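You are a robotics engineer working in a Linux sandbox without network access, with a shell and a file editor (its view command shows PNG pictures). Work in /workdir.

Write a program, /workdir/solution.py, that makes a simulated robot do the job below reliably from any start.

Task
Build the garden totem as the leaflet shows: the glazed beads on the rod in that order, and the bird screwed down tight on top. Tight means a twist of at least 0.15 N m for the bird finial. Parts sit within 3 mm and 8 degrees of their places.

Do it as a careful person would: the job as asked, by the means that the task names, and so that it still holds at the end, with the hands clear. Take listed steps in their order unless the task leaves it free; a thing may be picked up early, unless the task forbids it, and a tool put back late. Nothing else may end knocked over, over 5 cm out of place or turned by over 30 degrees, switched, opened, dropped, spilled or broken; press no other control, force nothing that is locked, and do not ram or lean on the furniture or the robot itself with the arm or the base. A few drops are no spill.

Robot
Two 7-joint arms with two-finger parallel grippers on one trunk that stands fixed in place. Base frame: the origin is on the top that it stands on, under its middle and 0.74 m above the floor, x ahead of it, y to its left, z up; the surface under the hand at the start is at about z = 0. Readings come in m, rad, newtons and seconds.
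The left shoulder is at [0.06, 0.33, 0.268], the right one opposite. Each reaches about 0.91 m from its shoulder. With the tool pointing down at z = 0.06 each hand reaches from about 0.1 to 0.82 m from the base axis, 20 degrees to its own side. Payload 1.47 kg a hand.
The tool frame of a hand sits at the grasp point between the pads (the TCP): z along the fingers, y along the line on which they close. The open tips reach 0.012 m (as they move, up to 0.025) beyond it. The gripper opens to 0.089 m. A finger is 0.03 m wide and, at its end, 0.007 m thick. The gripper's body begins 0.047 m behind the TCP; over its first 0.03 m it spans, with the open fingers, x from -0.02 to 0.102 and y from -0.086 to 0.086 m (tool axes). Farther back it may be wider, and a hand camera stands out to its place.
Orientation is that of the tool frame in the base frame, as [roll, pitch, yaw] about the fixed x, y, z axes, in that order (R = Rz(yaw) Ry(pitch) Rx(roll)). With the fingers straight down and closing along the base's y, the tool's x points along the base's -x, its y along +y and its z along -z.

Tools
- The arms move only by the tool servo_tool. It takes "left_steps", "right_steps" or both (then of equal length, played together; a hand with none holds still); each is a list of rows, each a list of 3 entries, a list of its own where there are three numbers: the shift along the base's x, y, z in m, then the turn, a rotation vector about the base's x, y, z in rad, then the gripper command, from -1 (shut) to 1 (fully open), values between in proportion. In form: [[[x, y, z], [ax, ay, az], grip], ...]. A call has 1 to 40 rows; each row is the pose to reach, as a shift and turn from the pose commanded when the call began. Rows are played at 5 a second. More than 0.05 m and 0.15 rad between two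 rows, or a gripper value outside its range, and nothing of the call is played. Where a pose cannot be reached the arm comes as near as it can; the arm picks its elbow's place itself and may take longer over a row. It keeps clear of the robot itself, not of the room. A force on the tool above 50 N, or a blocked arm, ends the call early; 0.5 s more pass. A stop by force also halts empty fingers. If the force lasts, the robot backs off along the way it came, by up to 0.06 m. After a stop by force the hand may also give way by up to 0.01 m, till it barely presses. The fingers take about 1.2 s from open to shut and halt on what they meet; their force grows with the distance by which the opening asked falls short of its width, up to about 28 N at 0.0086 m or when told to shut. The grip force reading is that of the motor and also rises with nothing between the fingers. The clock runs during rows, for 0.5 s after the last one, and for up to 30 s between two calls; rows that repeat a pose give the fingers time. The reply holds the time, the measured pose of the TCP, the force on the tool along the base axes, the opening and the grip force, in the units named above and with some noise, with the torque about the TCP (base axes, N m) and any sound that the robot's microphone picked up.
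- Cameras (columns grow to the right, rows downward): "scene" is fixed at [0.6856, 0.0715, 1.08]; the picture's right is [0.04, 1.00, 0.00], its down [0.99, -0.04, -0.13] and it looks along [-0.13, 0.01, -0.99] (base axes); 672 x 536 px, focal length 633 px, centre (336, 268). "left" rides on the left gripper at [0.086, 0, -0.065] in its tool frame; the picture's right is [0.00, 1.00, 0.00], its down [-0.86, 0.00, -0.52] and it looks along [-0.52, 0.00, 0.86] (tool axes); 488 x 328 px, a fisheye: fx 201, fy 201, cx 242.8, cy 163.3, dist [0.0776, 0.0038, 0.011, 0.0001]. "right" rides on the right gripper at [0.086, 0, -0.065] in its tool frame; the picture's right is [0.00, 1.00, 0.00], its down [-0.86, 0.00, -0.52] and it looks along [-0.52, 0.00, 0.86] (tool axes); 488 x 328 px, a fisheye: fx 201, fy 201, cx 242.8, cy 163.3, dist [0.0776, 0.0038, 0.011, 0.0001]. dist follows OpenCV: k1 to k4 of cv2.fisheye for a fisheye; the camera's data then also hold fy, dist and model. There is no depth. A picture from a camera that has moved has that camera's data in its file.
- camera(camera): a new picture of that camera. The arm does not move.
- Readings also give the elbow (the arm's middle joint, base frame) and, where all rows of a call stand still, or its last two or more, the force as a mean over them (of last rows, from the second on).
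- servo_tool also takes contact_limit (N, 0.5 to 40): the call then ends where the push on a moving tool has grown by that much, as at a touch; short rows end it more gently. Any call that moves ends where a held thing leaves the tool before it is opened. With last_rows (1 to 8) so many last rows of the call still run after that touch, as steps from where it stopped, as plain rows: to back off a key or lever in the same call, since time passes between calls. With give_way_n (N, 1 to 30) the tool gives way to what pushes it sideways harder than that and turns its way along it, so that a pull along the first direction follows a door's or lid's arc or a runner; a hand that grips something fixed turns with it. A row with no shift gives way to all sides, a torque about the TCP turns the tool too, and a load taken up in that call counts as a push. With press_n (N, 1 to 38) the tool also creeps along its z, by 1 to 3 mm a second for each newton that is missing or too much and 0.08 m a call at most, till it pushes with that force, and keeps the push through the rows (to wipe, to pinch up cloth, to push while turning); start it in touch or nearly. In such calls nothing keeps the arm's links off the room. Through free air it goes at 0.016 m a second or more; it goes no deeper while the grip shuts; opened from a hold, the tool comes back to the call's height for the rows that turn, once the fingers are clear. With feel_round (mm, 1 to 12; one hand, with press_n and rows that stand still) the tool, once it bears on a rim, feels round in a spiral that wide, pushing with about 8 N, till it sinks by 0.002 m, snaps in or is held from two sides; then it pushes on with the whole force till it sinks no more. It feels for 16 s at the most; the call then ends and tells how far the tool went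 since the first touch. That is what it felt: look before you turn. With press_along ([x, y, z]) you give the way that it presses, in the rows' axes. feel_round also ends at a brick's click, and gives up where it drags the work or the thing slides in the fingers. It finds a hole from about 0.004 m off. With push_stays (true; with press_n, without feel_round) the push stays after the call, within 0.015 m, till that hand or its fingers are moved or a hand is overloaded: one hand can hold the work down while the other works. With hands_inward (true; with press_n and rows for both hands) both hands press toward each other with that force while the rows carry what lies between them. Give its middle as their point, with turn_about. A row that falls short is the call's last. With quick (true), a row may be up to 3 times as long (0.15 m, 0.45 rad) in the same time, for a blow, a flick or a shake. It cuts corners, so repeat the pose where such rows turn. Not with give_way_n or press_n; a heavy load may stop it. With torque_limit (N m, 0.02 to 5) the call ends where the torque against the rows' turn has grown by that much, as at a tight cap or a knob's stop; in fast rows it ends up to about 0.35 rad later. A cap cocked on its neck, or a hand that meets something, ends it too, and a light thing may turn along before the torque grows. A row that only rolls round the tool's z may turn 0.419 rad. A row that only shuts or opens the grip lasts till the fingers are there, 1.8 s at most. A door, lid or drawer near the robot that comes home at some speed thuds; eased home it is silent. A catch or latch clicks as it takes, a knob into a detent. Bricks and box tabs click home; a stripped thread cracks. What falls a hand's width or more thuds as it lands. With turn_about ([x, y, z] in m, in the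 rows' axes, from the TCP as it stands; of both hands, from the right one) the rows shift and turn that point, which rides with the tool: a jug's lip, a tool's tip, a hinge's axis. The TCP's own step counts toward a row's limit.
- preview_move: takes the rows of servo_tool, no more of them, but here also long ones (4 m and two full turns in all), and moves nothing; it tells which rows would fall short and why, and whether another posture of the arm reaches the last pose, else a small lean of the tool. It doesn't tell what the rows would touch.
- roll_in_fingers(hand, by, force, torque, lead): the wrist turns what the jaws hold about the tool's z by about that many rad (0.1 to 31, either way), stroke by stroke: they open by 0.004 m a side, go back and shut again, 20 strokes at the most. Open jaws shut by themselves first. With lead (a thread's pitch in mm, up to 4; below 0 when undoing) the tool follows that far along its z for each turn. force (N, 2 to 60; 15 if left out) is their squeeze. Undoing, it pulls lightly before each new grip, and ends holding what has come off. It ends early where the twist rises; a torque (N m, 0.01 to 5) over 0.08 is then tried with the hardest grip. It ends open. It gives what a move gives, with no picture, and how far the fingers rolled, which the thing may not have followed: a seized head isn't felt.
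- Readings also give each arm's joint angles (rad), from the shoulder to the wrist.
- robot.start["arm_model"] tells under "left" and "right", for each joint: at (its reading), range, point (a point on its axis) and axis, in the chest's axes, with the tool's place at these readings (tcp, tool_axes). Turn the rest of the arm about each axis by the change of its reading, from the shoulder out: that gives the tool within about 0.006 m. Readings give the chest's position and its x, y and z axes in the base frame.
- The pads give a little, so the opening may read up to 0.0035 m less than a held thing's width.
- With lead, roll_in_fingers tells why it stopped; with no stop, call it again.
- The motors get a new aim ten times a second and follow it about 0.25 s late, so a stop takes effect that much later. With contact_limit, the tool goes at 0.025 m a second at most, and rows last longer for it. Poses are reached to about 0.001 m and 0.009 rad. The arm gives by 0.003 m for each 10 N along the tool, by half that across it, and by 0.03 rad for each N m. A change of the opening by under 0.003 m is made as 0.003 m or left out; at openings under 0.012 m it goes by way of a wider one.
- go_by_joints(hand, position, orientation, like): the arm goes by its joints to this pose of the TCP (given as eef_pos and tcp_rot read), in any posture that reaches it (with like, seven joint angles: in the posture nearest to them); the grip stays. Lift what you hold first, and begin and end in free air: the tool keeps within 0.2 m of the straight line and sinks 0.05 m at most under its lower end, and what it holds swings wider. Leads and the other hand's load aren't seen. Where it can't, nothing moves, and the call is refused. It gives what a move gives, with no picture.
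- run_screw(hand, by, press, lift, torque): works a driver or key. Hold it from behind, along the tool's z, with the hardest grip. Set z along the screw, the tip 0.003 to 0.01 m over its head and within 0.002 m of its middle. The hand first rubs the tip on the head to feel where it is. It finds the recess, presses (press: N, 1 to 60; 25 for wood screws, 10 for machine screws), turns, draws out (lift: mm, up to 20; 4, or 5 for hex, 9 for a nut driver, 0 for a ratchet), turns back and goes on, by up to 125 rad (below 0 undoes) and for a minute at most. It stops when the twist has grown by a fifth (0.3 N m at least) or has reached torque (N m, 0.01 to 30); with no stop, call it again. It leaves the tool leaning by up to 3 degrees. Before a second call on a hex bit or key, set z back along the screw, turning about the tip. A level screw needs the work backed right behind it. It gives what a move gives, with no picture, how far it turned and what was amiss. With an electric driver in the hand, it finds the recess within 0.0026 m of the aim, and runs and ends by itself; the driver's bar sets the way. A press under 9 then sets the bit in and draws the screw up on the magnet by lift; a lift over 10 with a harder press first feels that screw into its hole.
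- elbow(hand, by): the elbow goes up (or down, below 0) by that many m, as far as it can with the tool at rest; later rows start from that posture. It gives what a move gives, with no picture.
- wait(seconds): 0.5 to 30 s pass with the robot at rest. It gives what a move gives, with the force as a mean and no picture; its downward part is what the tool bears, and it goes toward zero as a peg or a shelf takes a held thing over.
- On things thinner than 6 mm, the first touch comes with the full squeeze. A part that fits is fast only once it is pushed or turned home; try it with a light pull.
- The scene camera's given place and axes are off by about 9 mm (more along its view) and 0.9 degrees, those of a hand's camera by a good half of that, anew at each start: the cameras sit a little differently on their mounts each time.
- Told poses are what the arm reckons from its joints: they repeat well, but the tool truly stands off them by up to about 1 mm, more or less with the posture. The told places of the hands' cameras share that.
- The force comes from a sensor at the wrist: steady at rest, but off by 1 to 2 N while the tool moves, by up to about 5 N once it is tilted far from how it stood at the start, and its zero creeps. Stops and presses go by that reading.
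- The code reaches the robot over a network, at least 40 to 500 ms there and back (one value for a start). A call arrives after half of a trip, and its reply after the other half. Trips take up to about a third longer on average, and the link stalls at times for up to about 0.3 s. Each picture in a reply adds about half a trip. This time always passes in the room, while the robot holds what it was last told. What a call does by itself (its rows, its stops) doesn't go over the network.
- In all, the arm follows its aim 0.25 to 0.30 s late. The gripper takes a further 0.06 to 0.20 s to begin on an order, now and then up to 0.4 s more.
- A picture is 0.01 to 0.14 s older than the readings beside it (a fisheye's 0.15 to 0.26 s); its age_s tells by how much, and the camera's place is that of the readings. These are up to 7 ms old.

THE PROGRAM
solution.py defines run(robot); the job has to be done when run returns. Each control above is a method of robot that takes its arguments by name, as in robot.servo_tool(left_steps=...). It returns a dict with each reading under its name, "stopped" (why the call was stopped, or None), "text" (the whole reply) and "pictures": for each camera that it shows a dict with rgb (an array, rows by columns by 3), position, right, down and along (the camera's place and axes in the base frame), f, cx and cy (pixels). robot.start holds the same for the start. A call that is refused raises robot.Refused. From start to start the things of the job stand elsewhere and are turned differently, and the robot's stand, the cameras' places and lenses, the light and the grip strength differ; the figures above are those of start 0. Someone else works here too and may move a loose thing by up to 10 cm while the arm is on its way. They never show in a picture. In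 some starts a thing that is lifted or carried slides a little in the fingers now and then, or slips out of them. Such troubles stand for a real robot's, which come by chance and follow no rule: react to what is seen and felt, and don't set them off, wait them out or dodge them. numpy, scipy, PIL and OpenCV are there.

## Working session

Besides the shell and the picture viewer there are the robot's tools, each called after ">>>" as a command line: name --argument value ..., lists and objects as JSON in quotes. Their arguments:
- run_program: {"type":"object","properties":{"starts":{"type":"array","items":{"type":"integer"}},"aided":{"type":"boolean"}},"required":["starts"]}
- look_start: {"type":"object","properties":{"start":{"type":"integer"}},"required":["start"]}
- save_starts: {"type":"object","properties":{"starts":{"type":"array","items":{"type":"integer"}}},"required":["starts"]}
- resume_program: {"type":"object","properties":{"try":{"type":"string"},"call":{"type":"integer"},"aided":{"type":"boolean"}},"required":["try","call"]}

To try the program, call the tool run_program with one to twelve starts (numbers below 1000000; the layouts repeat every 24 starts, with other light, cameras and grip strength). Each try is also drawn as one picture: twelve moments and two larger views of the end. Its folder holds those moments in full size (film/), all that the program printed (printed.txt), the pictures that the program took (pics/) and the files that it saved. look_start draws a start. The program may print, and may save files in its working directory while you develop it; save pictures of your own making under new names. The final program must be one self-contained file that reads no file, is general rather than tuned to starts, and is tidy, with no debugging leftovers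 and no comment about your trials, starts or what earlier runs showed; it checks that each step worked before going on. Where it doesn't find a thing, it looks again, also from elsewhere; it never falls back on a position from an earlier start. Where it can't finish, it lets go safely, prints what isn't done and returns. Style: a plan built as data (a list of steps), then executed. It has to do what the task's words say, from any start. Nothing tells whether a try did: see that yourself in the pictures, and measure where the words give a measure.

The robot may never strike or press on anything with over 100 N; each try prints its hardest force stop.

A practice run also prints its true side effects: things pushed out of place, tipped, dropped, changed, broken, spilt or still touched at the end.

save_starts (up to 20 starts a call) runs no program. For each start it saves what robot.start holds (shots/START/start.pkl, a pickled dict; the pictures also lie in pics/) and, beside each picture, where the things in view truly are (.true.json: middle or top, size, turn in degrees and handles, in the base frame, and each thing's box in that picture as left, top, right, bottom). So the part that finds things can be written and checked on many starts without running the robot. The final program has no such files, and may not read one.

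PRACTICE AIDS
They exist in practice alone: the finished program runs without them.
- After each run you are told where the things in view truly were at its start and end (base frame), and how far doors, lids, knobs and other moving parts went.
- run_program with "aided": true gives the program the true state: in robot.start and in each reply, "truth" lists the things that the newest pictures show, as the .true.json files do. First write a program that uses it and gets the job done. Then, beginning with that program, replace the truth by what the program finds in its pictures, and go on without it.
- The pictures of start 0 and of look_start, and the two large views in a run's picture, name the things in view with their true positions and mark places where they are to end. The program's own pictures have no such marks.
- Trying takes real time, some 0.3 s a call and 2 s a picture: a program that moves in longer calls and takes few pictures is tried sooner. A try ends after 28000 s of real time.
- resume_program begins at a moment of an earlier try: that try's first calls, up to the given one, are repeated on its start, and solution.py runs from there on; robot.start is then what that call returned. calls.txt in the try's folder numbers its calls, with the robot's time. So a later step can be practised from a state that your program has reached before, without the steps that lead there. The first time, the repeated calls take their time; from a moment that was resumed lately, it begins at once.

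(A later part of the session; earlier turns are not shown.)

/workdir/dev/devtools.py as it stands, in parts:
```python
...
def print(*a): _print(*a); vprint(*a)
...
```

```bash
cd /workdir && grep -n "sticks" -B60 runs/028_start190/log.txt | cut -c1-230 | tail -75
```

```text
103-   [88] pic 18 left 
104->> confirm drum t=168 call 88
105-## on_rod drum 1 ('q 0.61', array([ 2.1,  1.8, -1. ]), 'true', array([-0.3,  0.3,  0. ]))
106->> locate disc t=168 call 88
107-   [89] go_by l t=170.4 p=[0.3698, 0.0319, 0.1589] F=[-0.4, 0.4, -0.6] T=[-0.04, -0.06, 0.0] gap=0.0695 g=0.0 [ 1.3  -0.08 -0.48  2.34 -0.2   0.84 -1.4 ] dq=0.05 
108-   [90] go_by l t=172.5 p=[0.3923, 0.1089, 0.325] F=[0.0, 0.5, -1.3] T=[0.05, -0.06, -0.03] gap=0.0695 g=0.0 [ 1.49 -0.17 -0.48  2.02 -0.71  1.62 -1.52] dq=0.09 
109-   [91] go_by l t=175.3 p=[0.1645, 0.7103, 0.3939] F=[-0.5, -0.4, -0.5] T=[0.05, -0.05, 0.05] gap=0.0695 g=0.0 [ 0.85 -0.1  -2.15  1.47  0.04  1.97 -1.09] dq=0.07 
110-   [92] go_by l t=177.0 p=[0.1636, 0.7163, 0.3805] F=[-0.1, 0.0, -0.1] T=[-0.01, -0.02, 0.01] gap=0.0695 g=0.1 [ 0.84  0.39 -2.36  1.85  0.27  1.57 -1.19] dq=0.06 
111-   [93] go_by r t=179.8 p=[0.4902, -0.1279, 0.1158] F=[-0.1, 0.3, 0.0] T=[-0.05, -0.02, 0.0] gap=0.0887 g=0.0 [ 1.28  0.37 -0.78  2.03 -0.01  0.99 -1.05] dq=0.06 
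112-   [94] servo r t=181.0 p=[0.4908, -0.1281, 0.1163] F=[0.0, 0.2, -0.1] T=[-0.03, 0.0, -0.01] gap=0.0887 g=0.2   
113-   [95] pic 19 right locate disc
114-   [96] go_by r t=183.8 p=[0.5332, -0.1685, 0.1161] F=[-0.3, -0.2, -0.1] T=[0.03, -0.05, -0.01] gap=0.0887 g=0.0 [ 0.8   0.53 -0.61  1.72  0.37  1.31  0.05] dq=0.05 
115-   [97] servo r t=185.0 p=[0.533, -0.1681, 0.1163] F=[-0.3, -0.4, -0.1] T=[0.04, -0.04, -0.03] gap=0.0887 g=0.1   
116-   [98] pic 20 right locate disc
117-## locate disc [ 0.4919 -0.174   0.0207] err [ 0.9 -0.   0.7] tilt 0 0
118->> take disc t=185 call 98
119-   [99] go_by r t=188.5 p=[0.4906, -0.1766, 0.1147] F=[0.0, -0.4, -1.8] T=[0.21, -0.03, 0.02] gap=0.0887 g=0.1 [ 0.79  0.08 -0.66  2.43  1.2   0.74  1.  ] dq=0.04 
120-   [100] servo r t=190.3 p=[0.4911, -0.1768, 0.1147] F=[0.5, -0.4, -1.8] T=[0.21, 0.01, 0.05] gap=0.072 g=0.1   
121-   [101] servo r t=191.5 p=[0.4911, -0.1768, 0.1147] F=[0.5, -0.5, -2.0] T=[0.25, 0.0, 0.05] gap=0.072 g=0.1   
122-   [102] pic 21 right take disc
123-## grasp disc right [5.  0.7] cost 2.9 prefit q 0.88 [ 0.9 -0.   0.7]
124-   [103] servo r t=196.2 p=[0.4914, -0.1766, 0.0399] F=[0.5, -0.4, -2.1] T=[0.24, 0.0, 0.05] gap=0.072 g=0.0   
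125-   [104] servo r t=198.2 p=[0.4913, -0.1765, 0.0401] F=[0.4, -0.3, -2.0] T=[0.25, 0.01, 0.04] gap=0.0592 g=27.2   
126-## gap disc 1.0 miss [0.1 0.1 0.1]
127-   [105] servo r t=202.4 p=[0.4911, -0.1766, 0.115] F=[0.5, 0.0, -3.0] T=[0.23, -0.01, 0.03] gap=0.0592 g=27.7   
128->> set_on_rod disc t=202 call 105
129-   [106] go_by r t=204.5 p=[0.4748, 0.0229, 0.293] F=[0.3, -0.7, -2.0] T=[0.21, 0.09, -0.02] gap=0.0592 g=27.2 [ 0.87  0.26 -0.51  1.68  0.82  1.44  1.21] dq=0.01 
130-   [107] servo r t=205.7 p=[0.4746, 0.0228, 0.2926] F=[0.2, -0.9, -1.9] T=[0.23, 0.07, -0.03] gap=0.0592 g=27.3   
131-   [108] pic 22 right set_on_rod disc
132-## foot True right q 0.82 err [ 1.1 -0.8  0. ] kept [ 0.9 -0.2  0. ]
133-   [109] servo r t=210.6 p=[0.4373, 0.0874, 0.2674] F=[0.4, -1.3, -2.1] T=[0.29, 0.11, -0.04] gap=0.0592 g=27.5   
134-   [110] servo r t=212.2 p=[0.4299, 0.0835, 0.2649] F=[0.1, -0.8, -1.8] T=[0.21, 0.07, -0.04] gap=0.0592 g=27.6   
135-   [111] servo r t=215.8 p=[0.4298, 0.0843, 0.2556] F=[0.1, -1.1, -0.8] T=[0.22, 0.11, -0.02] gap=0.0592 g=27.1   stopped in row 14 (right hand): the force on the tool changed by as much as was asked; the commanded pose now li
136-   [112] servo r t=217.5 p=[0.4442, 0.0915, 0.2604] F=[0.0, -1.0, -1.9] T=[0.23, 0.05, -0.06] gap=0.0592 g=27.0   
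137-   [113] servo r t=220.2 p=[0.4435, 0.0921, 0.2557] F=[-0.1, -0.8, -0.7] T=[0.2, 0.04, -0.06] gap=0.0592 g=27.4   stopped in row 10 (right hand): the force on the tool changed by as much as was asked; the commanded pose now li
138-   [114] servo r t=221.8 p=[0.4367, 0.0873, 0.2582] F=[0.1, -0.8, -2.0] T=[0.22, 0.07, -0.04] gap=0.0592 g=27.2   
139-   [115] servo r t=225.4 p=[0.4368, 0.088, 0.248] F=[0.1, -0.8, -1.8] T=[0.19, 0.06, -0.04] gap=0.0592 g=26.8   
140-## entered disc calls 10 off [-0.5  0.4]
141->> lower disc t=225 call 115
142-   [116] servo r t=227.9 p=[0.4361, 0.0895, 0.228] F=[0.2, -1.0, -1.7] T=[0.2, 0.07, -0.03] gap=0.0592 g=27.4   
143-   [117] servo r t=230.3 p=[0.4361, 0.0898, 0.2083] F=[0.4, -0.9, -1.6] T=[0.17, 0.09, -0.01] gap=0.0592 g=27.3   
144-   [118] servo r t=232.7 p=[0.4359, 0.0904, 0.188] F=[0.1, -0.7, -1.3] T=[0.14, 0.03, -0.03] gap=0.0592 g=26.9   
145-   [119] servo r t=234.2 p=[0.4356, 0.0909, 0.1882] F=[0.0, -1.5, -1.1] T=[0.15, 0.07, -0.02] gap=0.0592 g=27.1   stopped in row 3 (right hand): the force on the tool changed by as much as was asked; the commanded pose now lie
146-   [120] servo r t=235.7 p=[0.4351, 0.0919, 0.1867] F=[0.5, -1.0, -1.5] T=[0.16, 0.09, -0.01] gap=0.0592 g=27.3   stopped in row 4 (right hand): the force on the tool changed by as much as was asked; the commanded pose now lie
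147-   [121] servo r t=237.2 p=[0.4351, 0.0924, 0.1865] F=[0.0, -1.1, -1.1] T=[0.1, 0.03, -0.02] gap=0.0592 g=27.1   stopped in row 3 (right hand): the force on the tool changed by as much as was asked; the commanded pose now lies
148-## slid disc lower disc call 121 [0.4 0.5 0.6] tilt -5
149-   [122] servo r t=238.8 p=[0.4347, 0.0932, 0.1796] F=[-0.3, -1.7, -0.5] T=[0.13, 0.03, -0.02] gap=0.0592 g=27.2   stopped in row 4 (right hand): the force on the tool changed by as much as was asked; the commanded pose now li
150-   [123] servo r t=240.3 p=[0.4349, 0.0937, 0.1798] F=[1.9, -2.5, -0.9] T=[0.13, 0.01, -0.03] gap=0.0592 g=27.2   stopped in row 3 (right hand): the force on the tool changed by as much as was asked; the commanded pose now lie
151-   [124] servo r t=241.8 p=[0.436, 0.0946, 0.1798] F=[0.6, -5.0, 0.2] T=[0.52, 0.05, -0.01] gap=0.0592 g=27.0   stopped in row 3 (right hand): the force on the tool changed by as much as was asked; the commanded pose now lies 
152-   [125] servo r t=243.3 p=[0.4352, 0.0932, 0.1792] F=[1.4, -0.8, -0.2] T=[0.14, 0.08, 0.01] gap=0.0592 g=27.0   stopped in row 3 (right hand): the force on the tool changed by as much as was asked; the commanded pose now lies
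153-   [126] servo r t=244.8 p=[0.4367, 0.0938, 0.1796] F=[1.5, -3.1, -0.6] T=[0.12, 0.01, -0.03] gap=0.0592 g=27.4   stopped in row 3 (right hand): the force on the tool changed by as much as was asked; the commanded pose now lie
154-   [127] servo r t=246.3 p=[0.4366, 0.0942, 0.1803] F=[0.8, -1.6, 0.0] T=[0.06, 0.0, -0.01] gap=0.0592 g=27.4   stopped in row 3 (right hand): the force on the tool changed by as much as was asked; the commanded pose now lies 
155-## slid disc lower disc call 127 [ 0.4 -0.3  0.6] tilt -10
156-   [128] servo r t=247.8 p=[0.4371, 0.0947, 0.1807] F=[0.7, -0.7, -0.5] T=[0.12, 0.06, -0.02] gap=0.0592 g=27.8   stopped in row 3 (right hand): the force on the tool changed by as much as was asked; the commanded pose now lie
157-   [129] servo r t=249.2 p=[0.4376, 0.0957, 0.1814] F=[0.8, -3.2, 0.2] T=[0.22, 0.09, -0.02] gap=0.0592 g=27.5   stopped in row 3 (right hand): the force on the tool changed by as much as was asked; the commanded pose now lies
158-   [130] servo r t=250.7 p=[0.4372, 0.0959, 0.1817] F=[-0.2, -1.5, 0.1] T=[0.15, -0.01, -0.03] gap=0.0592 g=26.8   stopped in row 3 (right hand): the force on the tool changed by as much as was asked; the commanded pose now li
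159-   [131] servo r t=252.2 p=[0.4364, 0.0955, 0.182] F=[-0.5, -1.3, 1.1] T=[0.16, 0.06, -0.05] gap=0.0592 g=27.3   stopped in row 3 (right hand): the force on the tool changed by as much as was asked; the commanded pose now lies
160-## slid disc lower disc call 131 [ 0.5 -0.2 -0.2] tilt -16
161-   [132] servo r t=253.4 p=[0.4359, 0.0955, 0.1821] F=[-0.9, -1.1, 0.4] T=[0.12, -0.03, -0.02] gap=0.0592 g=27.5   stopped in row 2 (right hand): the force on the tool changed by as much as was asked; the commanded pose now li
162-   [133] servo r t=254.9 p=[0.4356, 0.0959, 0.1824] F=[1.7, -1.2, -0.6] T=[0.17, 0.03, -0.01] gap=0.0592 g=27.0   stopped in row 3 (right hand): the force on the tool changed by as much as was asked; the commanded pose now lie
163:Trouble in the step 'put the disc bead on the rod': the disc sticks on the rod
```

```bash
cd /workdir && sed -n 163,260p runs/028_start190/log.txt | cut -c1-200; grep -c "sticks" runs/02[3-8]*/log.txt | grep -v ":0"; grep -h "slid.*lower" runs/02[5-8]*/log.txt | head -40
```

```text
Trouble in the step 'put the disc bead on the rod': the disc sticks on the rod
   [134] servo r t=256.9 p=[0.4356, 0.0959, 0.1824] F=[2.6, -1.6, -0.4] T=[0.11, 0.03, -0.01] gap=0.0592 g=27.0   
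   [135] servo r t=264.7 p=[0.4742, 0.0225, 0.2918] F=[0.2, -0.9, -1.9] T=[0.21, 0.08, -0.04] gap=0.0592 g=26.8   
## slid disc  call 135 [ 0.6  0.3 -0.3] tilt 17
>> put_down disc t=265 call 135
   [136] go_by r t=267.2 p=[0.487, -0.0704, 0.1195] F=[0.4, -0.2, -2.3] T=[0.19, 0.04, 0.03] gap=0.0592 g=26.8 [ 0.74  0.2  -0.41  2.26  1.14  0.82  1.03] dq=0.02 
   [137] servo r t=270.2 p=[0.4869, -0.0705, 0.0752] F=[0.3, -0.4, -2.6] T=[0.23, 0.02, 0.01] gap=0.0592 g=27.0   
   [138] servo r t=274.4 p=[0.4869, -0.0704, 0.0471] F=[0.4, -0.4, -2.4] T=[0.23, 0.04, 0.04] gap=0.0592 g=26.7   stopped in row 17 (right hand): the force on the tool changed by as much as was asked;
   [139] servo r t=276.2 p=[0.4869, -0.0703, 0.0471] F=[0.5, -0.5, -1.8] T=[0.24, 0.04, 0.04] gap=0.072 g=0.0   
   [140] servo r t=280.3 p=[0.4869, -0.0708, 0.1202] F=[0.4, -0.5, -2.0] T=[0.26, 0.05, 0.03] gap=0.072 g=0.1   
>> locate disc t=280 call 140
   [141] go_by r t=282.1 p=[0.5032, -0.1055, 0.1168] F=[0.0, -0.1, -0.9] T=[0.05, 0.01, -0.01] gap=0.072 g=0.1 [ 0.77  0.27 -0.44  2.08  0.55  0.9   1.17] dq=0.01 
   [142] servo r t=283.3 p=[0.5029, -0.1053, 0.1168] F=[0.0, -0.3, -1.0] T=[0.07, 0.01, -0.01] gap=0.072 g=0.1   
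   [143] pic 23 right locate disc
   [144] go_by r t=286.6 p=[0.5179, -0.0421, 0.1165] F=[-0.1, -0.2, 0.0] T=[0.03, -0.02, -0.02] gap=0.072 g=0.1 [ 0.91  0.64 -0.43  1.51  0.18  1.35 -0.33] dq=0.01 
   [145] servo r t=287.8 p=[0.5178, -0.0422, 0.1165] F=[-0.1, -0.1, 0.1] T=[0.03, -0.04, -0.01] gap=0.072 g=0.1   
   [146] pic 24 right locate disc
## locate disc [ 0.4868 -0.0661  0.0211] err [ 0.8 -0.1  1.1] tilt 0 0
>> take disc t=288 call 146
   [147] go_by r t=290.9 p=[0.4897, -0.066, 0.1152] F=[-0.3, -0.9, 0.1] T=[0.1, -0.05, -0.09] gap=0.072 g=0.1 [ 0.61  0.8  -0.3   1.26  0.43  1.78  0.27] dq=0.03 
   [148] servo r t=292.3 p=[0.4897, -0.0661, 0.1152] F=[-0.2, -0.9, -0.1] T=[0.1, -0.03, -0.09] gap=0.072 g=0.1   
   [149] servo r t=293.5 p=[0.4897, -0.0661, 0.1152] F=[-0.4, -0.9, 0.0] T=[0.11, -0.06, -0.1] gap=0.072 g=0.1   
   [150] pic 25 right take disc
## grasp disc right [12.   0.7] cost 3.3 prefit q 0.74 [ 0.8 -0.1  1.1]
   [151] servo r t=298.1 p=[0.4893, -0.066, 0.0405] F=[-0.2, -1.0, -0.1] T=[0.11, -0.03, -0.1] gap=0.072 g=0.0   
   [152] servo r t=300.2 p=[0.4894, -0.0659, 0.0407] F=[-0.1, -0.8, 0.2] T=[0.12, -0.02, -0.09] gap=0.058 g=26.8   
## gap disc -0.2 miss [-0.1  0.2  0.4]
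   [153] servo r t=304.4 p=[0.4894, -0.0663, 0.1152] F=[-0.7, -0.8, -0.7] T=[0.09, -0.09, -0.09] gap=0.058 g=26.6   
>> set_on_rod disc t=304 call 153
   [154] go_by r t=306.4 p=[0.4914, 0.0336, 0.2928] F=[0.0, -1.4, -2.0] T=[0.25, 0.08, -0.09] gap=0.058 g=27.0 [ 0.72  0.48 -0.4   1.34  0.8   1.69  1.07] dq=0.06 
   [155] servo r t=307.6 p=[0.4909, 0.0344, 0.2927] F=[0.0, -0.9, -1.5] T=[0.17, 0.05, -0.07] gap=0.058 g=26.5   
   [156] pic 26 right set_on_rod disc
## foot True right q 0.86 err [ 0.6 -1.   0. ] kept [-1.8 -0.5  0. ]
   [157] servo r t=312.4 p=[0.4392, 0.0875, 0.2677] F=[0.0, -1.2, -1.5] T=[0.19, 0.04, -0.09] gap=0.058 g=26.0   
   [158] servo r t=314.0 p=[0.4331, 0.0824, 0.265] F=[0.2, -1.1, -1.4] T=[0.19, 0.07, -0.07] gap=0.058 g=26.5   
   [159] servo r t=317.5 p=[0.4337, 0.0823, 0.2567] F=[0.1, -1.3, -0.2] T=[0.2, 0.07, -0.07] gap=0.058 g=27.1   stopped in row 14 (right hand): the force on the tool changed by as much as was asked; t
   [160] servo r t=319.1 p=[0.4447, 0.0933, 0.2615] F=[0.2, -1.3, -1.5] T=[0.21, 0.07, -0.09] gap=0.058 g=26.4   
   [161] servo r t=321.8 p=[0.4447, 0.0933, 0.2563] F=[-0.1, -1.0, -0.4] T=[0.17, 0.05, -0.07] gap=0.058 g=26.2   stopped in row 10 (right hand): the force on the tool changed by as much as was asked;
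   [162] servo r t=323.4 p=[0.4388, 0.087, 0.2601] F=[0.3, -1.0, -1.6] T=[0.19, 0.1, -0.05] gap=0.058 g=26.9   
   [163] servo r t=327.0 p=[0.4397, 0.0876, 0.2498] F=[1.1, -1.5, -1.9] T=[0.2, 0.02, -0.1] gap=0.058 g=26.8   stopped in row 14 (right hand): the force on the tool changed by as much as was asked; th
## entered disc calls 10 off [ 0.7 -0. ]
>> lower disc t=327 call 163
   [164] servo r t=329.2 p=[0.4402, 0.0875, 0.2311] F=[0.0, -1.0, -1.5] T=[0.19, 0.05, -0.08] gap=0.058 g=27.1   
   [165] servo r t=331.4 p=[0.4402, 0.0876, 0.2112] F=[-0.2, -0.9, -1.3] T=[0.16, 0.01, -0.09] gap=0.058 g=26.6   
   [166] servo r t=333.6 p=[0.44, 0.0872, 0.1909] F=[0.1, -0.9, -1.4] T=[0.17, 0.04, -0.07] gap=0.058 g=26.4   
   [167] servo r t=335.8 p=[0.4406, 0.0871, 0.1708] F=[-0.1, -0.9, -1.3] T=[0.15, 0.02, -0.07] gap=0.058 g=26.0   
   [168] servo r t=338.0 p=[0.4403, 0.0879, 0.1509] F=[0.1, -1.1, -1.2] T=[0.17, 0.03, -0.08] gap=0.058 g=26.7   
   [169] servo r t=340.2 p=[0.4408, 0.0873, 0.1306] F=[-0.2, -0.9, -1.3] T=[0.16, 0.01, -0.08] gap=0.058 g=26.7   
   [170] servo r t=342.4 p=[0.4408, 0.088, 0.1111] F=[0.1, -1.2, -1.1] T=[0.19, 0.04, -0.08] gap=0.058 g=26.3   
   [171] servo r t=344.2 p=[0.4408, 0.088, 0.1111] F=[0.2, -1.3, -0.6] T=[0.19, 0.04, -0.08] gap=0.072 g=0.2   
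   [172] servo r t=348.6 p=[0.4768, 0.0509, 0.172] F=[-0.1, -1.2, -1.2] T=[0.22, 0.06, -0.1] gap=0.072 g=0.0   
   [173] servo r t=349.9 p=[0.4768, 0.0509, 0.1721] F=[-0.2, -0.9, -1.1] T=[0.18, 0.04, -0.08] gap=0.072 g=0.0   
   [174] pic 27 right 
>> confirm disc t=350 call 174
## on_rod disc 1 ('q 0.72', array([ 3.1, -0.9,  1.8]), 'true', array([-0.8, -0.5,  0. ]))
>> locate ball t=350 call 174
   [175] go_by r t=352.2 p=[0.3699, -0.2427, 0.2246] F=[-0.1, -0.7, -1.3] T=[0.17, 0.1, -0.07] gap=0.072 g=0.0 [ 0.91  0.11 -1.04  2.09  0.53  1.78  0.69] dq=0.03 
   [176] go_by r t=355.3 p=[0.2603, -0.6763, 0.3797] F=[0.3, 0.3, -0.2] T=[-0.05, 0.03, 0.0] gap=0.072 g=0.0 [ 0.84  0.51 -2.22  1.84  0.4   1.62  0.57] dq=0.05 
   [177] go_by l t=357.1 p=[0.2629, 0.6543, 0.4137] F=[-0.1, 0.1, 0.2] T=[-0.02, -0.04, 0.01] gap=0.0695 g=0.0 [ 0.66  0.27 -1.95  1.55  0.27  1.94 -1.37] dq=0.01 
   [178] go_by l t=359.4 p=[0.5788, 0.0818, 0.1158] F=[-0.5, -0.1, -0.7] T=[0.03, -0.07, -0.02] gap=0.0695 g=0.0 [ 1.16  0.64 -0.74  1.7   0.12  0.98 -1.52] dq=0.04 
   [179] servo l t=360.6 p=[0.5788, 0.0815, 0.116] F=[-0.1, 0.4, -0.7] T=[-0.02, -0.01, 0.0] gap=0.0695 g=0.0   
   [180] pic 28 left locate ball
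   [181] go_by l t=365.8 p=[0.5802, 0.1581, 0.1167] F=[-0.1, 0.1, -0.1] T=[-0.02, -0.03, 0.01] gap=0.0695 g=0.1 [ 0.8   0.35 -0.58  2.05  0.68  0.72  1.74] dq=0.02 
   [182] servo l t=367.0 p=[0.5801, 0.1579, 0.1166] F=[-0.2, 0.0, -0.1] T=[0.0, -0.05, 0.01] gap=0.0695 g=0.0   
   [183] pic 29 left locate ball
## locate ball [0.5947 0.1165 0.0329] err [0.7 0.5 0.9] tilt 0 0
>> take ball t=367 call 183
   [184] go_by l t=370.4 p=[0.5881, 0.146, 0.3096] F=[-0.2, -0.2, 0.1] T=[0.02, -0.02, 0.0] gap=0.0695 g=0.2 [ 1.21 -0.09 -0.94  2.05  0.37  0.7   1.72] dq=0.07 
   [185] go_by l t=373.0 p=[0.5959, 0.1211, 0.1181] F=[0.0, 0.4, 1.1] T=[0.04, -0.04, 0.02] gap=0.0695 g=0.1 [ 2.41 -0.93 -2.03  1.76 -0.13  0.92  1.57] dq=0.01 
   [186] servo l t=374.8 p=[0.596, 0.1214, 0.1181] F=[-0.1, 0.3, 0.8] T=[0.03, -0.04, 0.01] gap=0.0615 g=0.2   
   [187] servo l t=376.0 p=[0.596, 0.1213, 0.1181] F=[-0.1, 0.4, 0.6] T=[0.0, -0.05, 0.02] gap=0.0615 g=0.1   
   [188] pic 30 left take ball
## grasp ball left [17.   0.7] cost 0.6 prefit q 0.84 [0.7 0.5 0.9]
   [189] servo l t=380.7 p=[0.596, 0.1209, 0.0429] F=[-0.3, -0.1, 1.2] T=[0.12, -0.08, 0.02] gap=0.0615 g=0.1   
   [190] servo l t=382.9 p=[0.5958, 0.121, 0.0434] F=[-0.3, 0.1, 0.9] T=[0.06, -0.06, 0.03] gap=0.0473 g=27.3   
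## gap ball 0.1 miss [-0.2 -0.1  0.1]
   [191] servo l t=387.1 p=[0.5962, 0.121, 0.1178] F=[-0.2, -0.2, -0.3] T=[0.06, -0.05, 0.02] gap=0.0473 g=26.6   
>> set_on_rod ball t=387 call 191
   [192] go_by l t=389.0 p=[0.4944, 0.1455, 0.2957] F=[0.0, -0.4, 0.3] T=[0.11, -0.09, -0.02] gap=0.0473 g=27.5 [ 2.28 -0.67 -1.78  1.6   0.01  1.6   1.3 ] dq=0.02 
   [193] servo l t=390.2 p=[0.4947, 0.1465, 0.2956] F=[-0.1, -0.2, 0.3] T=[0.1, -0.1, 0.0] gap=0.0473 g=27.6   
   [194] pic 31 left set_on_rod ball
## foot True left q 0.71 err [0.1 0.  0. ] kept [-2.1  0.2  0. ]
   [195] servo l t=395.0 p=[0.4403, 0.0933, 0.2705] F=[-0.3, 0.0, 0.2] T=[0.07, -0.12, 0.02] gap=0.0473 g=27.2   
   [196] servo l t=396.7 p=[0.4454, 0.0879, 0.2682] F=[-0.5, -0.1, 0.2] T=[0.08, -0.15, 0.03] gap=0.0473 g=26.6   
   [197] servo l t=400.2 p=[0.4454, 0.0874, 0.2592] F=[-0.2, 0.2, 1.4] T=[0.05, -0.1, 0.02] gap=0.0473 g=27.0   stopped in row 14 (left hand): the force on the tool changed by as much as was asked; th
   [198] servo l t=401.8 p=[0.4343, 0.0993, 0.264] F=[-0.3, -0.2, 0.4] T=[0.11, -0.13, 0.0] gap=0.0473 g=26.9   
   [199] servo l t=404.4 p=[0.4347, 0.0994, 0.2592] F=[-0.4, 0.0, 1.8] T=[0.08, -0.12, 0.01] gap=0.0473 g=27.3   stopped in row 9 (left hand): the force on the tool changed by as much as was asked; th
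   [200] servo l t=406.1 p=[0.4398, 0.0935, 0.2621] F=[-0.5, 0.0, 0.2] T=[0.07, -0.15, 0.04] gap=0.0473 g=26.9   
   [201] servo l t=408.9 p=[0.4409, 0.0936, 0.2561] F=[0.4, -0.2, 0.1] T=[0.09, -0.15, 0.02] gap=0.0473 g=27.2   stopped in row 10 (left hand): the force on the tool changed by as much as was asked; t
   [202] servo l t=411.2 p=[0.4409, 0.0934, 0.252] F=[0.0, -0.2, 0.2] T=[0.1, -0.15, 0.02] gap=0.0473 g=27.3   
## entered ball calls 11 off [ 0.8 -0. ]
>> lower ball t=411 call 202
   [203] servo l t=413.5 p=[0.4411, 0.093, 0.2321] F=[-0.2, -0.7, 0.5] T=[0.16, -0.14, -0.03] gap=0.0473 g=27.1   
   [204] servo l t=416.0 p=[0.4414, 0.0925, 0.2121] F=[-0.1, 0.3, 0.5] T=[0.08, -0.14, 0.02] gap=0.0473 g=27.0   
   [205] servo l t=418.2 p=[0.4414, 0.0923, 0.1918] F=[0.1, 0.4, 0.4] T=[0.05, -0.17, 0.04] gap=0.0473 g=27.0   
   [206] servo l t=420.4 p=[0.4411, 0.0926, 0.1716] F=[0.0, 0.0, 0.2] T=[0.08, -0.17, 0.04] gap=0.0473 g=26.9   
   [207] servo l t=422.6 p=[0.4413, 0.0925, 0.1518] F=[-0.3, -0.3, 0.2] T=[0.1, -0.12, 0.01] gap=0.0473 g=26.6   
   [208] servo l t=424.8 p=[0.4413, 0.0926, 0.1316] F=[-0.1, -0.5, 0.1] T=[0.11, -0.14, 0.0] gap=0.0473 g=27.2   
runs/026_start147/log.txt:1
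runs/026_start158/log.txt:1
runs/028_start190/log.txt:1
## slid drum lower drum call 71 [ 2.   0.8 -0.5] tilt -0
## slid disc lower disc call 107 [ 2.7  0.  -1.1] tilt 4
## slid disc lower disc call 112 [ 2.7  0.5 -0.9] tilt -4
## slid barrel lower barrel call 251 [ 2.  -0.8  0.9] tilt 1
## slid ball lower ball call 139 [ 0.5  0.2 -0.2] tilt -0
## slid barrel lower barrel call 281 [ 0.8  0.7 -0.3] tilt 1
## slid disc lower disc call 111 [ 1.6 -0.1 -1.7] tilt 7
## slid cone lower cone call 213 [ 1.3 -0.8 -0.5] tilt -0
## slid barrel lower barrel call 245 [-0.9  0.6 -0.6] tilt 10
## slid barrel lower barrel call 247 [-1.   0.7 -1.7] tilt 5
## slid disc lower disc call 104 [ 1.9  0.4 -1.6] tilt 1
## slid ball lower ball call 145 [-0.6 -0.4 -1.1] tilt 3
## slid ball lower ball call 149 [ 0.9 -0.1 -1.1] tilt -1
## slid ball lower ball call 142 [-0.1 -0.  -0.3] tilt 3
## slid ball lower ball call 150 [-0.9  0.4  0.6] tilt -0
## slid ball lower ball call 168 [ 1.4  0.4 -0.4] tilt 169
## slid ball lower ball call 172 [ 1.  -0.5 -1. ] tilt 6
## slid drum lower drum call 124 [-2.8 -0.3  2.5] tilt -0
## slid drum lower drum call 75 [0.7 0.2 0.4] tilt -6
## slid disc lower disc call 130 [ 0.8 -0.1 -1.1] tilt 1
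## slid ball lower ball call 168 [-0.7  0.4  0.1] tilt -0
## slid drum lower drum call 80 [-0.8 -0.3 -0.4] tilt 2
## slid cone lower cone call 291 [ 0.8 -1.  -0.2] tilt -0
## slid disc lower disc call 124 [-1.   0.3 -1.4] tilt 6
## slid drum lower drum call 73 [-0.8  0.3  0.4] tilt -0
## slid cone lower cone call 218 [3.7 0.3 6.1] tilt 3
## slid cone lower cone call 220 [3.6 1.1 5.4] tilt -2
## slid barrel lower barrel call 256 [-0.3  0.2  0.1] tilt -0
## slid disc lower disc call 121 [0.4 0.5 0.6] tilt -5
## slid disc lower disc call 127 [ 0.4 -0.3  0.6] tilt -10
## slid disc lower disc call 131 [ 0.5 -0.2 -0.2] tilt -16
```

```bash
cd /workdir && for r in 026_start147 026_start158; do echo == $r; grep -n "sticks" -B34 runs/$r/log.txt | cut -c1-150 ; done
```

```text
== 026_start147
202-   [159] servo l t=273.6 p=[0.5615, 0.1747, 0.267] F=[-4.5, 0.0, -1.4] T=[0.01, -0.43, -0.48] gap=0.0467 g=27.2   
203-   [160] servo l t=276.7 p=[0.5615, 0.1739, 0.2581] F=[-4.5, -0.2, 0.2] T=[0.0, -0.4, -0.46] gap=0.0467 g=27.3   stopped in row 13 (left hand): th
204-   [161] servo l t=278.1 p=[0.5505, 0.1864, 0.263] F=[-4.5, -0.3, -1.3] T=[0.01, -0.42, -0.45] gap=0.0467 g=27.7   
205-   [162] servo l t=280.3 p=[0.5507, 0.1863, 0.2594] F=[-4.6, 0.0, 0.2] T=[-0.01, -0.4, -0.45] gap=0.0467 g=27.0   stopped in row 8 (left hand): th
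206-   [163] servo l t=281.7 p=[0.5551, 0.1802, 0.2621] F=[-4.3, -0.1, -1.2] T=[0.0, -0.39, -0.45] gap=0.0467 g=27.1   
207-## slid ball set_on_rod ball call 163 [ 1.4 -0.6 -0.2] tilt 11
208-   [164] servo l t=283.0 p=[0.5567, 0.1794, 0.2623] F=[-4.5, -0.1, -1.2] T=[-0.01, -0.4, -0.46] gap=0.0467 g=27.2   
209-   [165] servo l t=285.1 p=[0.5568, 0.1795, 0.2588] F=[-4.7, -0.2, 0.2] T=[0.01, -0.42, -0.47] gap=0.0467 g=27.5   stopped in row 8 (left hand): t
210-   [166] servo l t=286.5 p=[0.5578, 0.1824, 0.2621] F=[-4.6, -0.5, -1.4] T=[0.03, -0.43, -0.43] gap=0.0467 g=27.0   
211-   [167] servo l t=288.6 p=[0.5574, 0.1817, 0.259] F=[-4.5, -0.3, 0.2] T=[-0.01, -0.4, -0.44] gap=0.0467 g=26.8   stopped in row 7 (left hand): th
212-   [168] servo l t=290.1 p=[0.5541, 0.1786, 0.2627] F=[-4.5, -0.2, -1.1] T=[-0.01, -0.4, -0.46] gap=0.0467 g=27.3   
213-   [169] servo l t=292.5 p=[0.5542, 0.1779, 0.2578] F=[-4.9, -0.9, -0.5] T=[-0.01, -0.42, -0.46] gap=0.0467 g=27.2   stopped in row 9 (left hand):
214-   [170] servo l t=295.2 p=[0.5531, 0.1766, 0.2523] F=[-4.8, -1.5, -1.8] T=[-0.02, -0.41, -0.46] gap=0.0467 g=26.9   stopped in row 10 (left hand)
215-## entered ball calls 27 off [-2.8 -3.6]
216->> lower ball t=295 call 170
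217-   [171] servo l t=296.9 p=[0.5532, 0.1763, 0.2419] F=[-4.1, 0.1, 0.6] T=[-0.04, -0.35, -0.39] gap=0.0467 g=27.1   stopped in row 5 (left hand): t
218-   [172] servo l t=298.3 p=[0.554, 0.1772, 0.2404] F=[-2.8, 1.5, -0.1] T=[-0.06, -0.43, -0.45] gap=0.0467 g=27.6   stopped in row 4 (left hand): t
219-## slid ball lower ball call 172 [ 1.  -0.5 -1. ] tilt 6
220-   [173] servo l t=299.6 p=[0.5541, 0.1772, 0.2401] F=[-4.3, 0.7, 0.1] T=[-0.02, -0.43, -0.45] gap=0.0467 g=27.1   stopped in row 3 (left hand): t
221-   [174] servo l t=300.9 p=[0.5542, 0.1773, 0.2397] F=[-4.3, -0.1, -0.4] T=[0.0, -0.41, -0.41] gap=0.0467 g=26.8   stopped in row 3 (left hand): t
222-   [175] servo l t=302.2 p=[0.5542, 0.1773, 0.2396] F=[-4.7, 0.1, 0.1] T=[-0.05, -0.41, -0.43] gap=0.0467 g=27.6   stopped in row 3 (left hand): t
223-   [176] servo l t=303.5 p=[0.5543, 0.1774, 0.2392] F=[-4.3, -0.1, -0.5] T=[0.0, -0.43, -0.42] gap=0.0467 g=26.6   stopped in row 3 (left hand): t
224-   [177] servo l t=304.8 p=[0.5545, 0.1773, 0.2389] F=[-4.1, 0.0, -0.6] T=[-0.02, -0.38, -0.41] gap=0.0467 g=26.8   stopped in row 3 (left hand): 
225-   [178] servo l t=306.1 p=[0.5546, 0.1774, 0.2385] F=[-4.4, -0.5, -1.3] T=[0.01, -0.42, -0.41] gap=0.0467 g=26.4   stopped in row 3 (left hand): 
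226-   [179] servo l t=307.4 p=[0.5545, 0.1774, 0.2384] F=[-4.1, -0.3, -1.2] T=[-0.05, -0.38, -0.42] gap=0.0467 g=26.9   stopped in row 3 (left hand):
227-   [180] servo l t=308.7 p=[0.5547, 0.1773, 0.238] F=[-4.2, 0.0, -1.3] T=[0.02, -0.42, -0.41] gap=0.0467 g=27.4   stopped in row 3 (left hand): th
228-   [181] servo l t=309.9 p=[0.5551, 0.1772, 0.2374] F=[-4.4, 0.5, -1.2] T=[-0.01, -0.38, -0.4] gap=0.0467 g=27.0   stopped in row 3 (left hand): t
229-   [182] servo l t=311.2 p=[0.5551, 0.1772, 0.2372] F=[-4.7, 0.4, -1.0] T=[0.0, -0.41, -0.4] gap=0.0467 g=26.9   stopped in row 3 (left hand): the
230-   [183] servo l t=312.4 p=[0.555, 0.1772, 0.2369] F=[-4.6, 0.5, -0.6] T=[-0.02, -0.4, -0.42] gap=0.0464 g=27.2   stopped in row 3 (left hand): th
231-   [184] servo l t=313.7 p=[0.5551, 0.1773, 0.2367] F=[-4.7, 0.2, -0.8] T=[0.02, -0.42, -0.4] gap=0.0464 g=27.3   stopped in row 3 (left hand): th
232-   [185] servo l t=314.9 p=[0.5551, 0.1773, 0.2365] F=[-4.5, 0.6, -0.8] T=[-0.06, -0.4, -0.44] gap=0.0464 g=26.9   stopped in row 3 (left hand): t
233-   [186] servo l t=316.2 p=[0.555, 0.1774, 0.2362] F=[-4.1, 0.6, -0.2] T=[0.0, -0.41, -0.4] gap=0.0464 g=27.5   stopped in row 3 (left hand): the 
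234-   [187] servo l t=317.5 p=[0.555, 0.1774, 0.2359] F=[-4.3, 0.1, -0.7] T=[-0.03, -0.39, -0.4] gap=0.0464 g=26.8   stopped in row 3 (left hand): th
235-   [188] servo l t=318.8 p=[0.555, 0.1774, 0.2353] F=[-4.3, -0.5, -1.0] T=[0.01, -0.4, -0.4] gap=0.0464 g=26.9   stopped in row 3 (left hand): the
236:Trouble in the step 'put the ball bead on the rod': the ball sticks on the rod
== 026_start158
204-   [157] servo r t=275.9 p=[0.4393, -0.2645, 0.2998] F=[0.3, 0.0, -0.3] T=[-0.05, 0.03, 0.02] gap=0.0467 g=26.8   
205-   [158] pic 31 right set_on_rod ball
206-## foot True right q 0.68 err [-1.2 -0.7  0. ] kept [-0.5  0.2  0. ]
207-   [159] servo r t=280.2 p=[0.4396, -0.1896, 0.2746] F=[0.2, 0.0, -0.4] T=[-0.05, 0.01, 0.01] gap=0.0467 g=26.9   
208-   [160] servo r t=281.7 p=[0.4316, -0.1892, 0.2724] F=[0.0, 0.1, -0.3] T=[-0.07, 0.0, -0.01] gap=0.0467 g=27.5   
209-   [161] servo r t=284.7 p=[0.4318, -0.1897, 0.2641] F=[0.4, -0.2, 0.6] T=[-0.08, -0.01, 0.0] gap=0.0467 g=27.3   stopped in row 12 (right hand): 
210-   [162] servo r t=286.1 p=[0.4474, -0.1887, 0.2686] F=[0.2, -0.1, -0.4] T=[-0.04, 0.03, 0.01] gap=0.0467 g=26.8   
211-   [163] servo r t=287.4 p=[0.4477, -0.1903, 0.2695] F=[-0.1, -0.1, -0.3] T=[-0.06, -0.01, -0.01] gap=0.0467 g=27.8   
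212-   [164] servo r t=289.5 p=[0.4475, -0.1904, 0.2653] F=[0.0, 0.3, 1.1] T=[-0.08, 0.03, 0.0] gap=0.0467 g=27.7   stopped in row 8 (right hand): the
213-   [165] servo r t=290.9 p=[0.4396, -0.1895, 0.2678] F=[0.1, 0.2, -0.3] T=[-0.08, 0.02, 0.0] gap=0.0467 g=27.6   
214-   [166] servo r t=293.4 p=[0.4394, -0.1903, 0.2625] F=[-0.5, -0.8, -0.2] T=[-0.1, 0.01, -0.01] gap=0.0467 g=27.6   stopped in row 9 (right hand):
215-## slid ball set_on_rod ball call 166 [-0.1  0.4 -1. ] tilt 10
216-   [167] servo r t=294.9 p=[0.4394, -0.1904, 0.2625] F=[-0.4, -0.4, -0.1] T=[-0.1, 0.0, -0.01] gap=0.0467 g=27.5   stopped in row 4 (right hand): 
217-   [168] servo r t=297.4 p=[0.4384, -0.1909, 0.2576] F=[-0.2, -0.3, -0.2] T=[-0.04, -0.02, -0.02] gap=0.0467 g=26.9   
218-## entered ball calls 13 off [-1.1 -1.2]
219->> lower ball t=297 call 168
220-   [169] servo r t=299.1 p=[0.4386, -0.1907, 0.2471] F=[-0.1, 0.0, 0.8] T=[-0.06, 0.0, -0.02] gap=0.0467 g=27.3   stopped in row 6 (right hand): t
221-   [170] servo r t=300.4 p=[0.4386, -0.1906, 0.2471] F=[-0.1, 0.3, 0.8] T=[-0.06, 0.02, -0.01] gap=0.0467 g=27.6   stopped in row 3 (right hand): 
222-   [171] servo r t=301.6 p=[0.4386, -0.1906, 0.247] F=[0.0, 0.3, 0.8] T=[-0.08, 0.02, -0.01] gap=0.0467 g=27.5   stopped in row 3 (right hand): th
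223-   [172] servo r t=302.9 p=[0.4386, -0.1906, 0.247] F=[-0.1, 0.3, 1.0] T=[-0.09, 0.01, -0.01] gap=0.0467 g=27.5   stopped in row 3 (right hand): t
224-   [173] servo r t=304.1 p=[0.4386, -0.1906, 0.247] F=[0.1, 0.2, 0.6] T=[-0.06, 0.02, -0.01] gap=0.0467 g=27.7   stopped in row 3 (right hand): th
225-   [174] servo r t=305.4 p=[0.4386, -0.1906, 0.247] F=[0.0, 0.4, 0.9] T=[-0.09, 0.02, -0.01] gap=0.0467 g=27.5   stopped in row 3 (right hand): th
226-   [175] servo r t=306.7 p=[0.4386, -0.1906, 0.2468] F=[-0.1, 0.5, 0.7] T=[-0.12, 0.0, -0.02] gap=0.0467 g=27.1   stopped in row 3 (right hand): t
227-   [176] servo r t=308.0 p=[0.4387, -0.1906, 0.2467] F=[0.3, 0.3, 0.2] T=[-0.11, 0.04, -0.01] gap=0.0467 g=27.3   stopped in row 3 (right hand): t
228-   [177] servo r t=309.3 p=[0.4387, -0.1905, 0.2466] F=[0.3, 0.1, 0.1] T=[-0.07, 0.04, -0.01] gap=0.0467 g=27.1   stopped in row 3 (right hand): t
229-   [178] servo r t=310.6 p=[0.4388, -0.1905, 0.2464] F=[0.3, 0.2, 0.3] T=[-0.1, 0.04, -0.01] gap=0.0467 g=28.0   stopped in row 3 (right hand): th
230-   [179] servo r t=311.9 p=[0.4388, -0.1905, 0.2463] F=[0.1, 0.3, 0.2] T=[-0.09, 0.02, -0.03] gap=0.0467 g=27.5   stopped in row 3 (right hand): t
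231-   [180] servo r t=313.1 p=[0.4388, -0.1905, 0.2461] F=[0.3, 0.1, 0.0] T=[-0.06, 0.05, -0.01] gap=0.0467 g=27.5   stopped in row 3 (right hand): t
232-   [181] servo r t=314.4 p=[0.4388, -0.1904, 0.246] F=[-0.1, 0.1, 0.3] T=[-0.06, 0.0, -0.04] gap=0.0464 g=26.9   stopped in row 3 (right hand): th
233-   [182] servo r t=315.9 p=[0.439, -0.1904, 0.2456] F=[0.6, 0.1, -0.5] T=[-0.02, 0.01, -0.02] gap=0.0464 g=27.5   stopped in row 3 (right hand): t
234-   [183] servo r t=317.2 p=[0.439, -0.1903, 0.2452] F=[0.2, 0.1, -0.4] T=[-0.06, -0.02, -0.02] gap=0.0464 g=27.4   stopped in row 3 (right hand): 
235-   [184] servo r t=318.5 p=[0.4388, -0.1902, 0.245] F=[0.0, 0.0, 0.1] T=[-0.08, 0.01, -0.03] gap=0.0464 g=27.0   stopped in row 3 (right hand): th
236-   [185] servo r t=319.8 p=[0.4388, -0.19, 0.2446] F=[0.2, 0.3, -0.6] T=[-0.05, -0.02, -0.03] gap=0.0464 g=27.5   stopped in row 3 (right hand): t
237-   [186] servo r t=321.1 p=[0.4389, -0.1902, 0.2444] F=[0.2, 0.1, 0.3] T=[-0.07, 0.04, -0.01] gap=0.0464 g=27.1   stopped in row 3 (right hand): t
238:Trouble in the step 'put the ball bead on the rod': the ball sticks on the rod
```

```bash
cd /workdir && cat > /tmp/t2.py <<'E'
import pickle,glob,re,numpy as np
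for d in sorted(glob.glob('runs/02[0-8]_start*')):
    try: log,T,calls,S=pickle.load(open(d+'/log.pkl','rb')); txt=open(d+'/log.txt').read()
    except Exception: continue
    C={c[0]:c for c in calls}
    for m in re.finditer(r'>> lower (\w+) t=\d+ call (\d+)',txt):
        n=int(m[2])+1; s=''
        while n in C and C[n][1]=='servo_tool' and C[n][2].get('contact_limit')==6:
            rows=C[n][2].get('left_steps') or C[n][2]['right_steps']
            rot=np.linalg.norm(rows[-1][1])>0.02; st=bool(C[n][3]['stopped'])
            s+='.sRX'[st+2*rot]; n+=1
        if 'R' in s or 'X' in s or s.count('s')>2: print(d,m[1],m[2],s)
E
python /tmp/t2.py
```

```text
runs/024_start103 ball 146 sssX.....
runs/024_start62 ball 173 s.R....
runs/024_start62 cone 238 ..R.
runs/024_start96 ball 158 ...R...
runs/024_start96 barrel 257 .R
runs/025_start122 disc 98 ......ssssss.R
runs/025_start131 cone 208 .sssR.
runs/025_start131 barrel 243 sss.
runs/025_start135 drum 68 ......R.s
runs/025_start135 disc 122 R......
runs/025_start135 cone 220 .R..
runs/025_start138 ball 143 .....R
runs/025_start139 ball 140 ....R..
runs/025_start142 barrel 242 R.
runs/026_start144 drum 72 .....R...
runs/026_start144 ball 161 RsXs.RR.
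runs/026_start145 ball 169 ....R..
runs/026_start147 ball 170 sXssssssssssssssss
runs/026_start152 drum 68 .RR.R.XRRs
runs/026_start152 ball 141 R.s...s
runs/026_start154 ball 164 .s.R...
runs/026_start154 cone 234 .R..
runs/026_start158 ball 168 ssssssssssssssssss
runs/026_start158 cone 287 ...X
runs/026_start167 disc 114 sXsssssXssR.R..s
runs/028_start174 ball 147 ...R..
runs/028_start177 disc 109 .R....s
runs/028_start180 cone 216 ...Xsssssssssss
runs/028_start183 drum 73 ...R.....
runs/028_start183 fluted 207 R.R.X.
runs/028_start187 fluted 191 ..R.s
runs/028_start190 disc 115 RRRXXXXXXXXXXXsXXX
runs/028_start190 ball 202 .R....s
```

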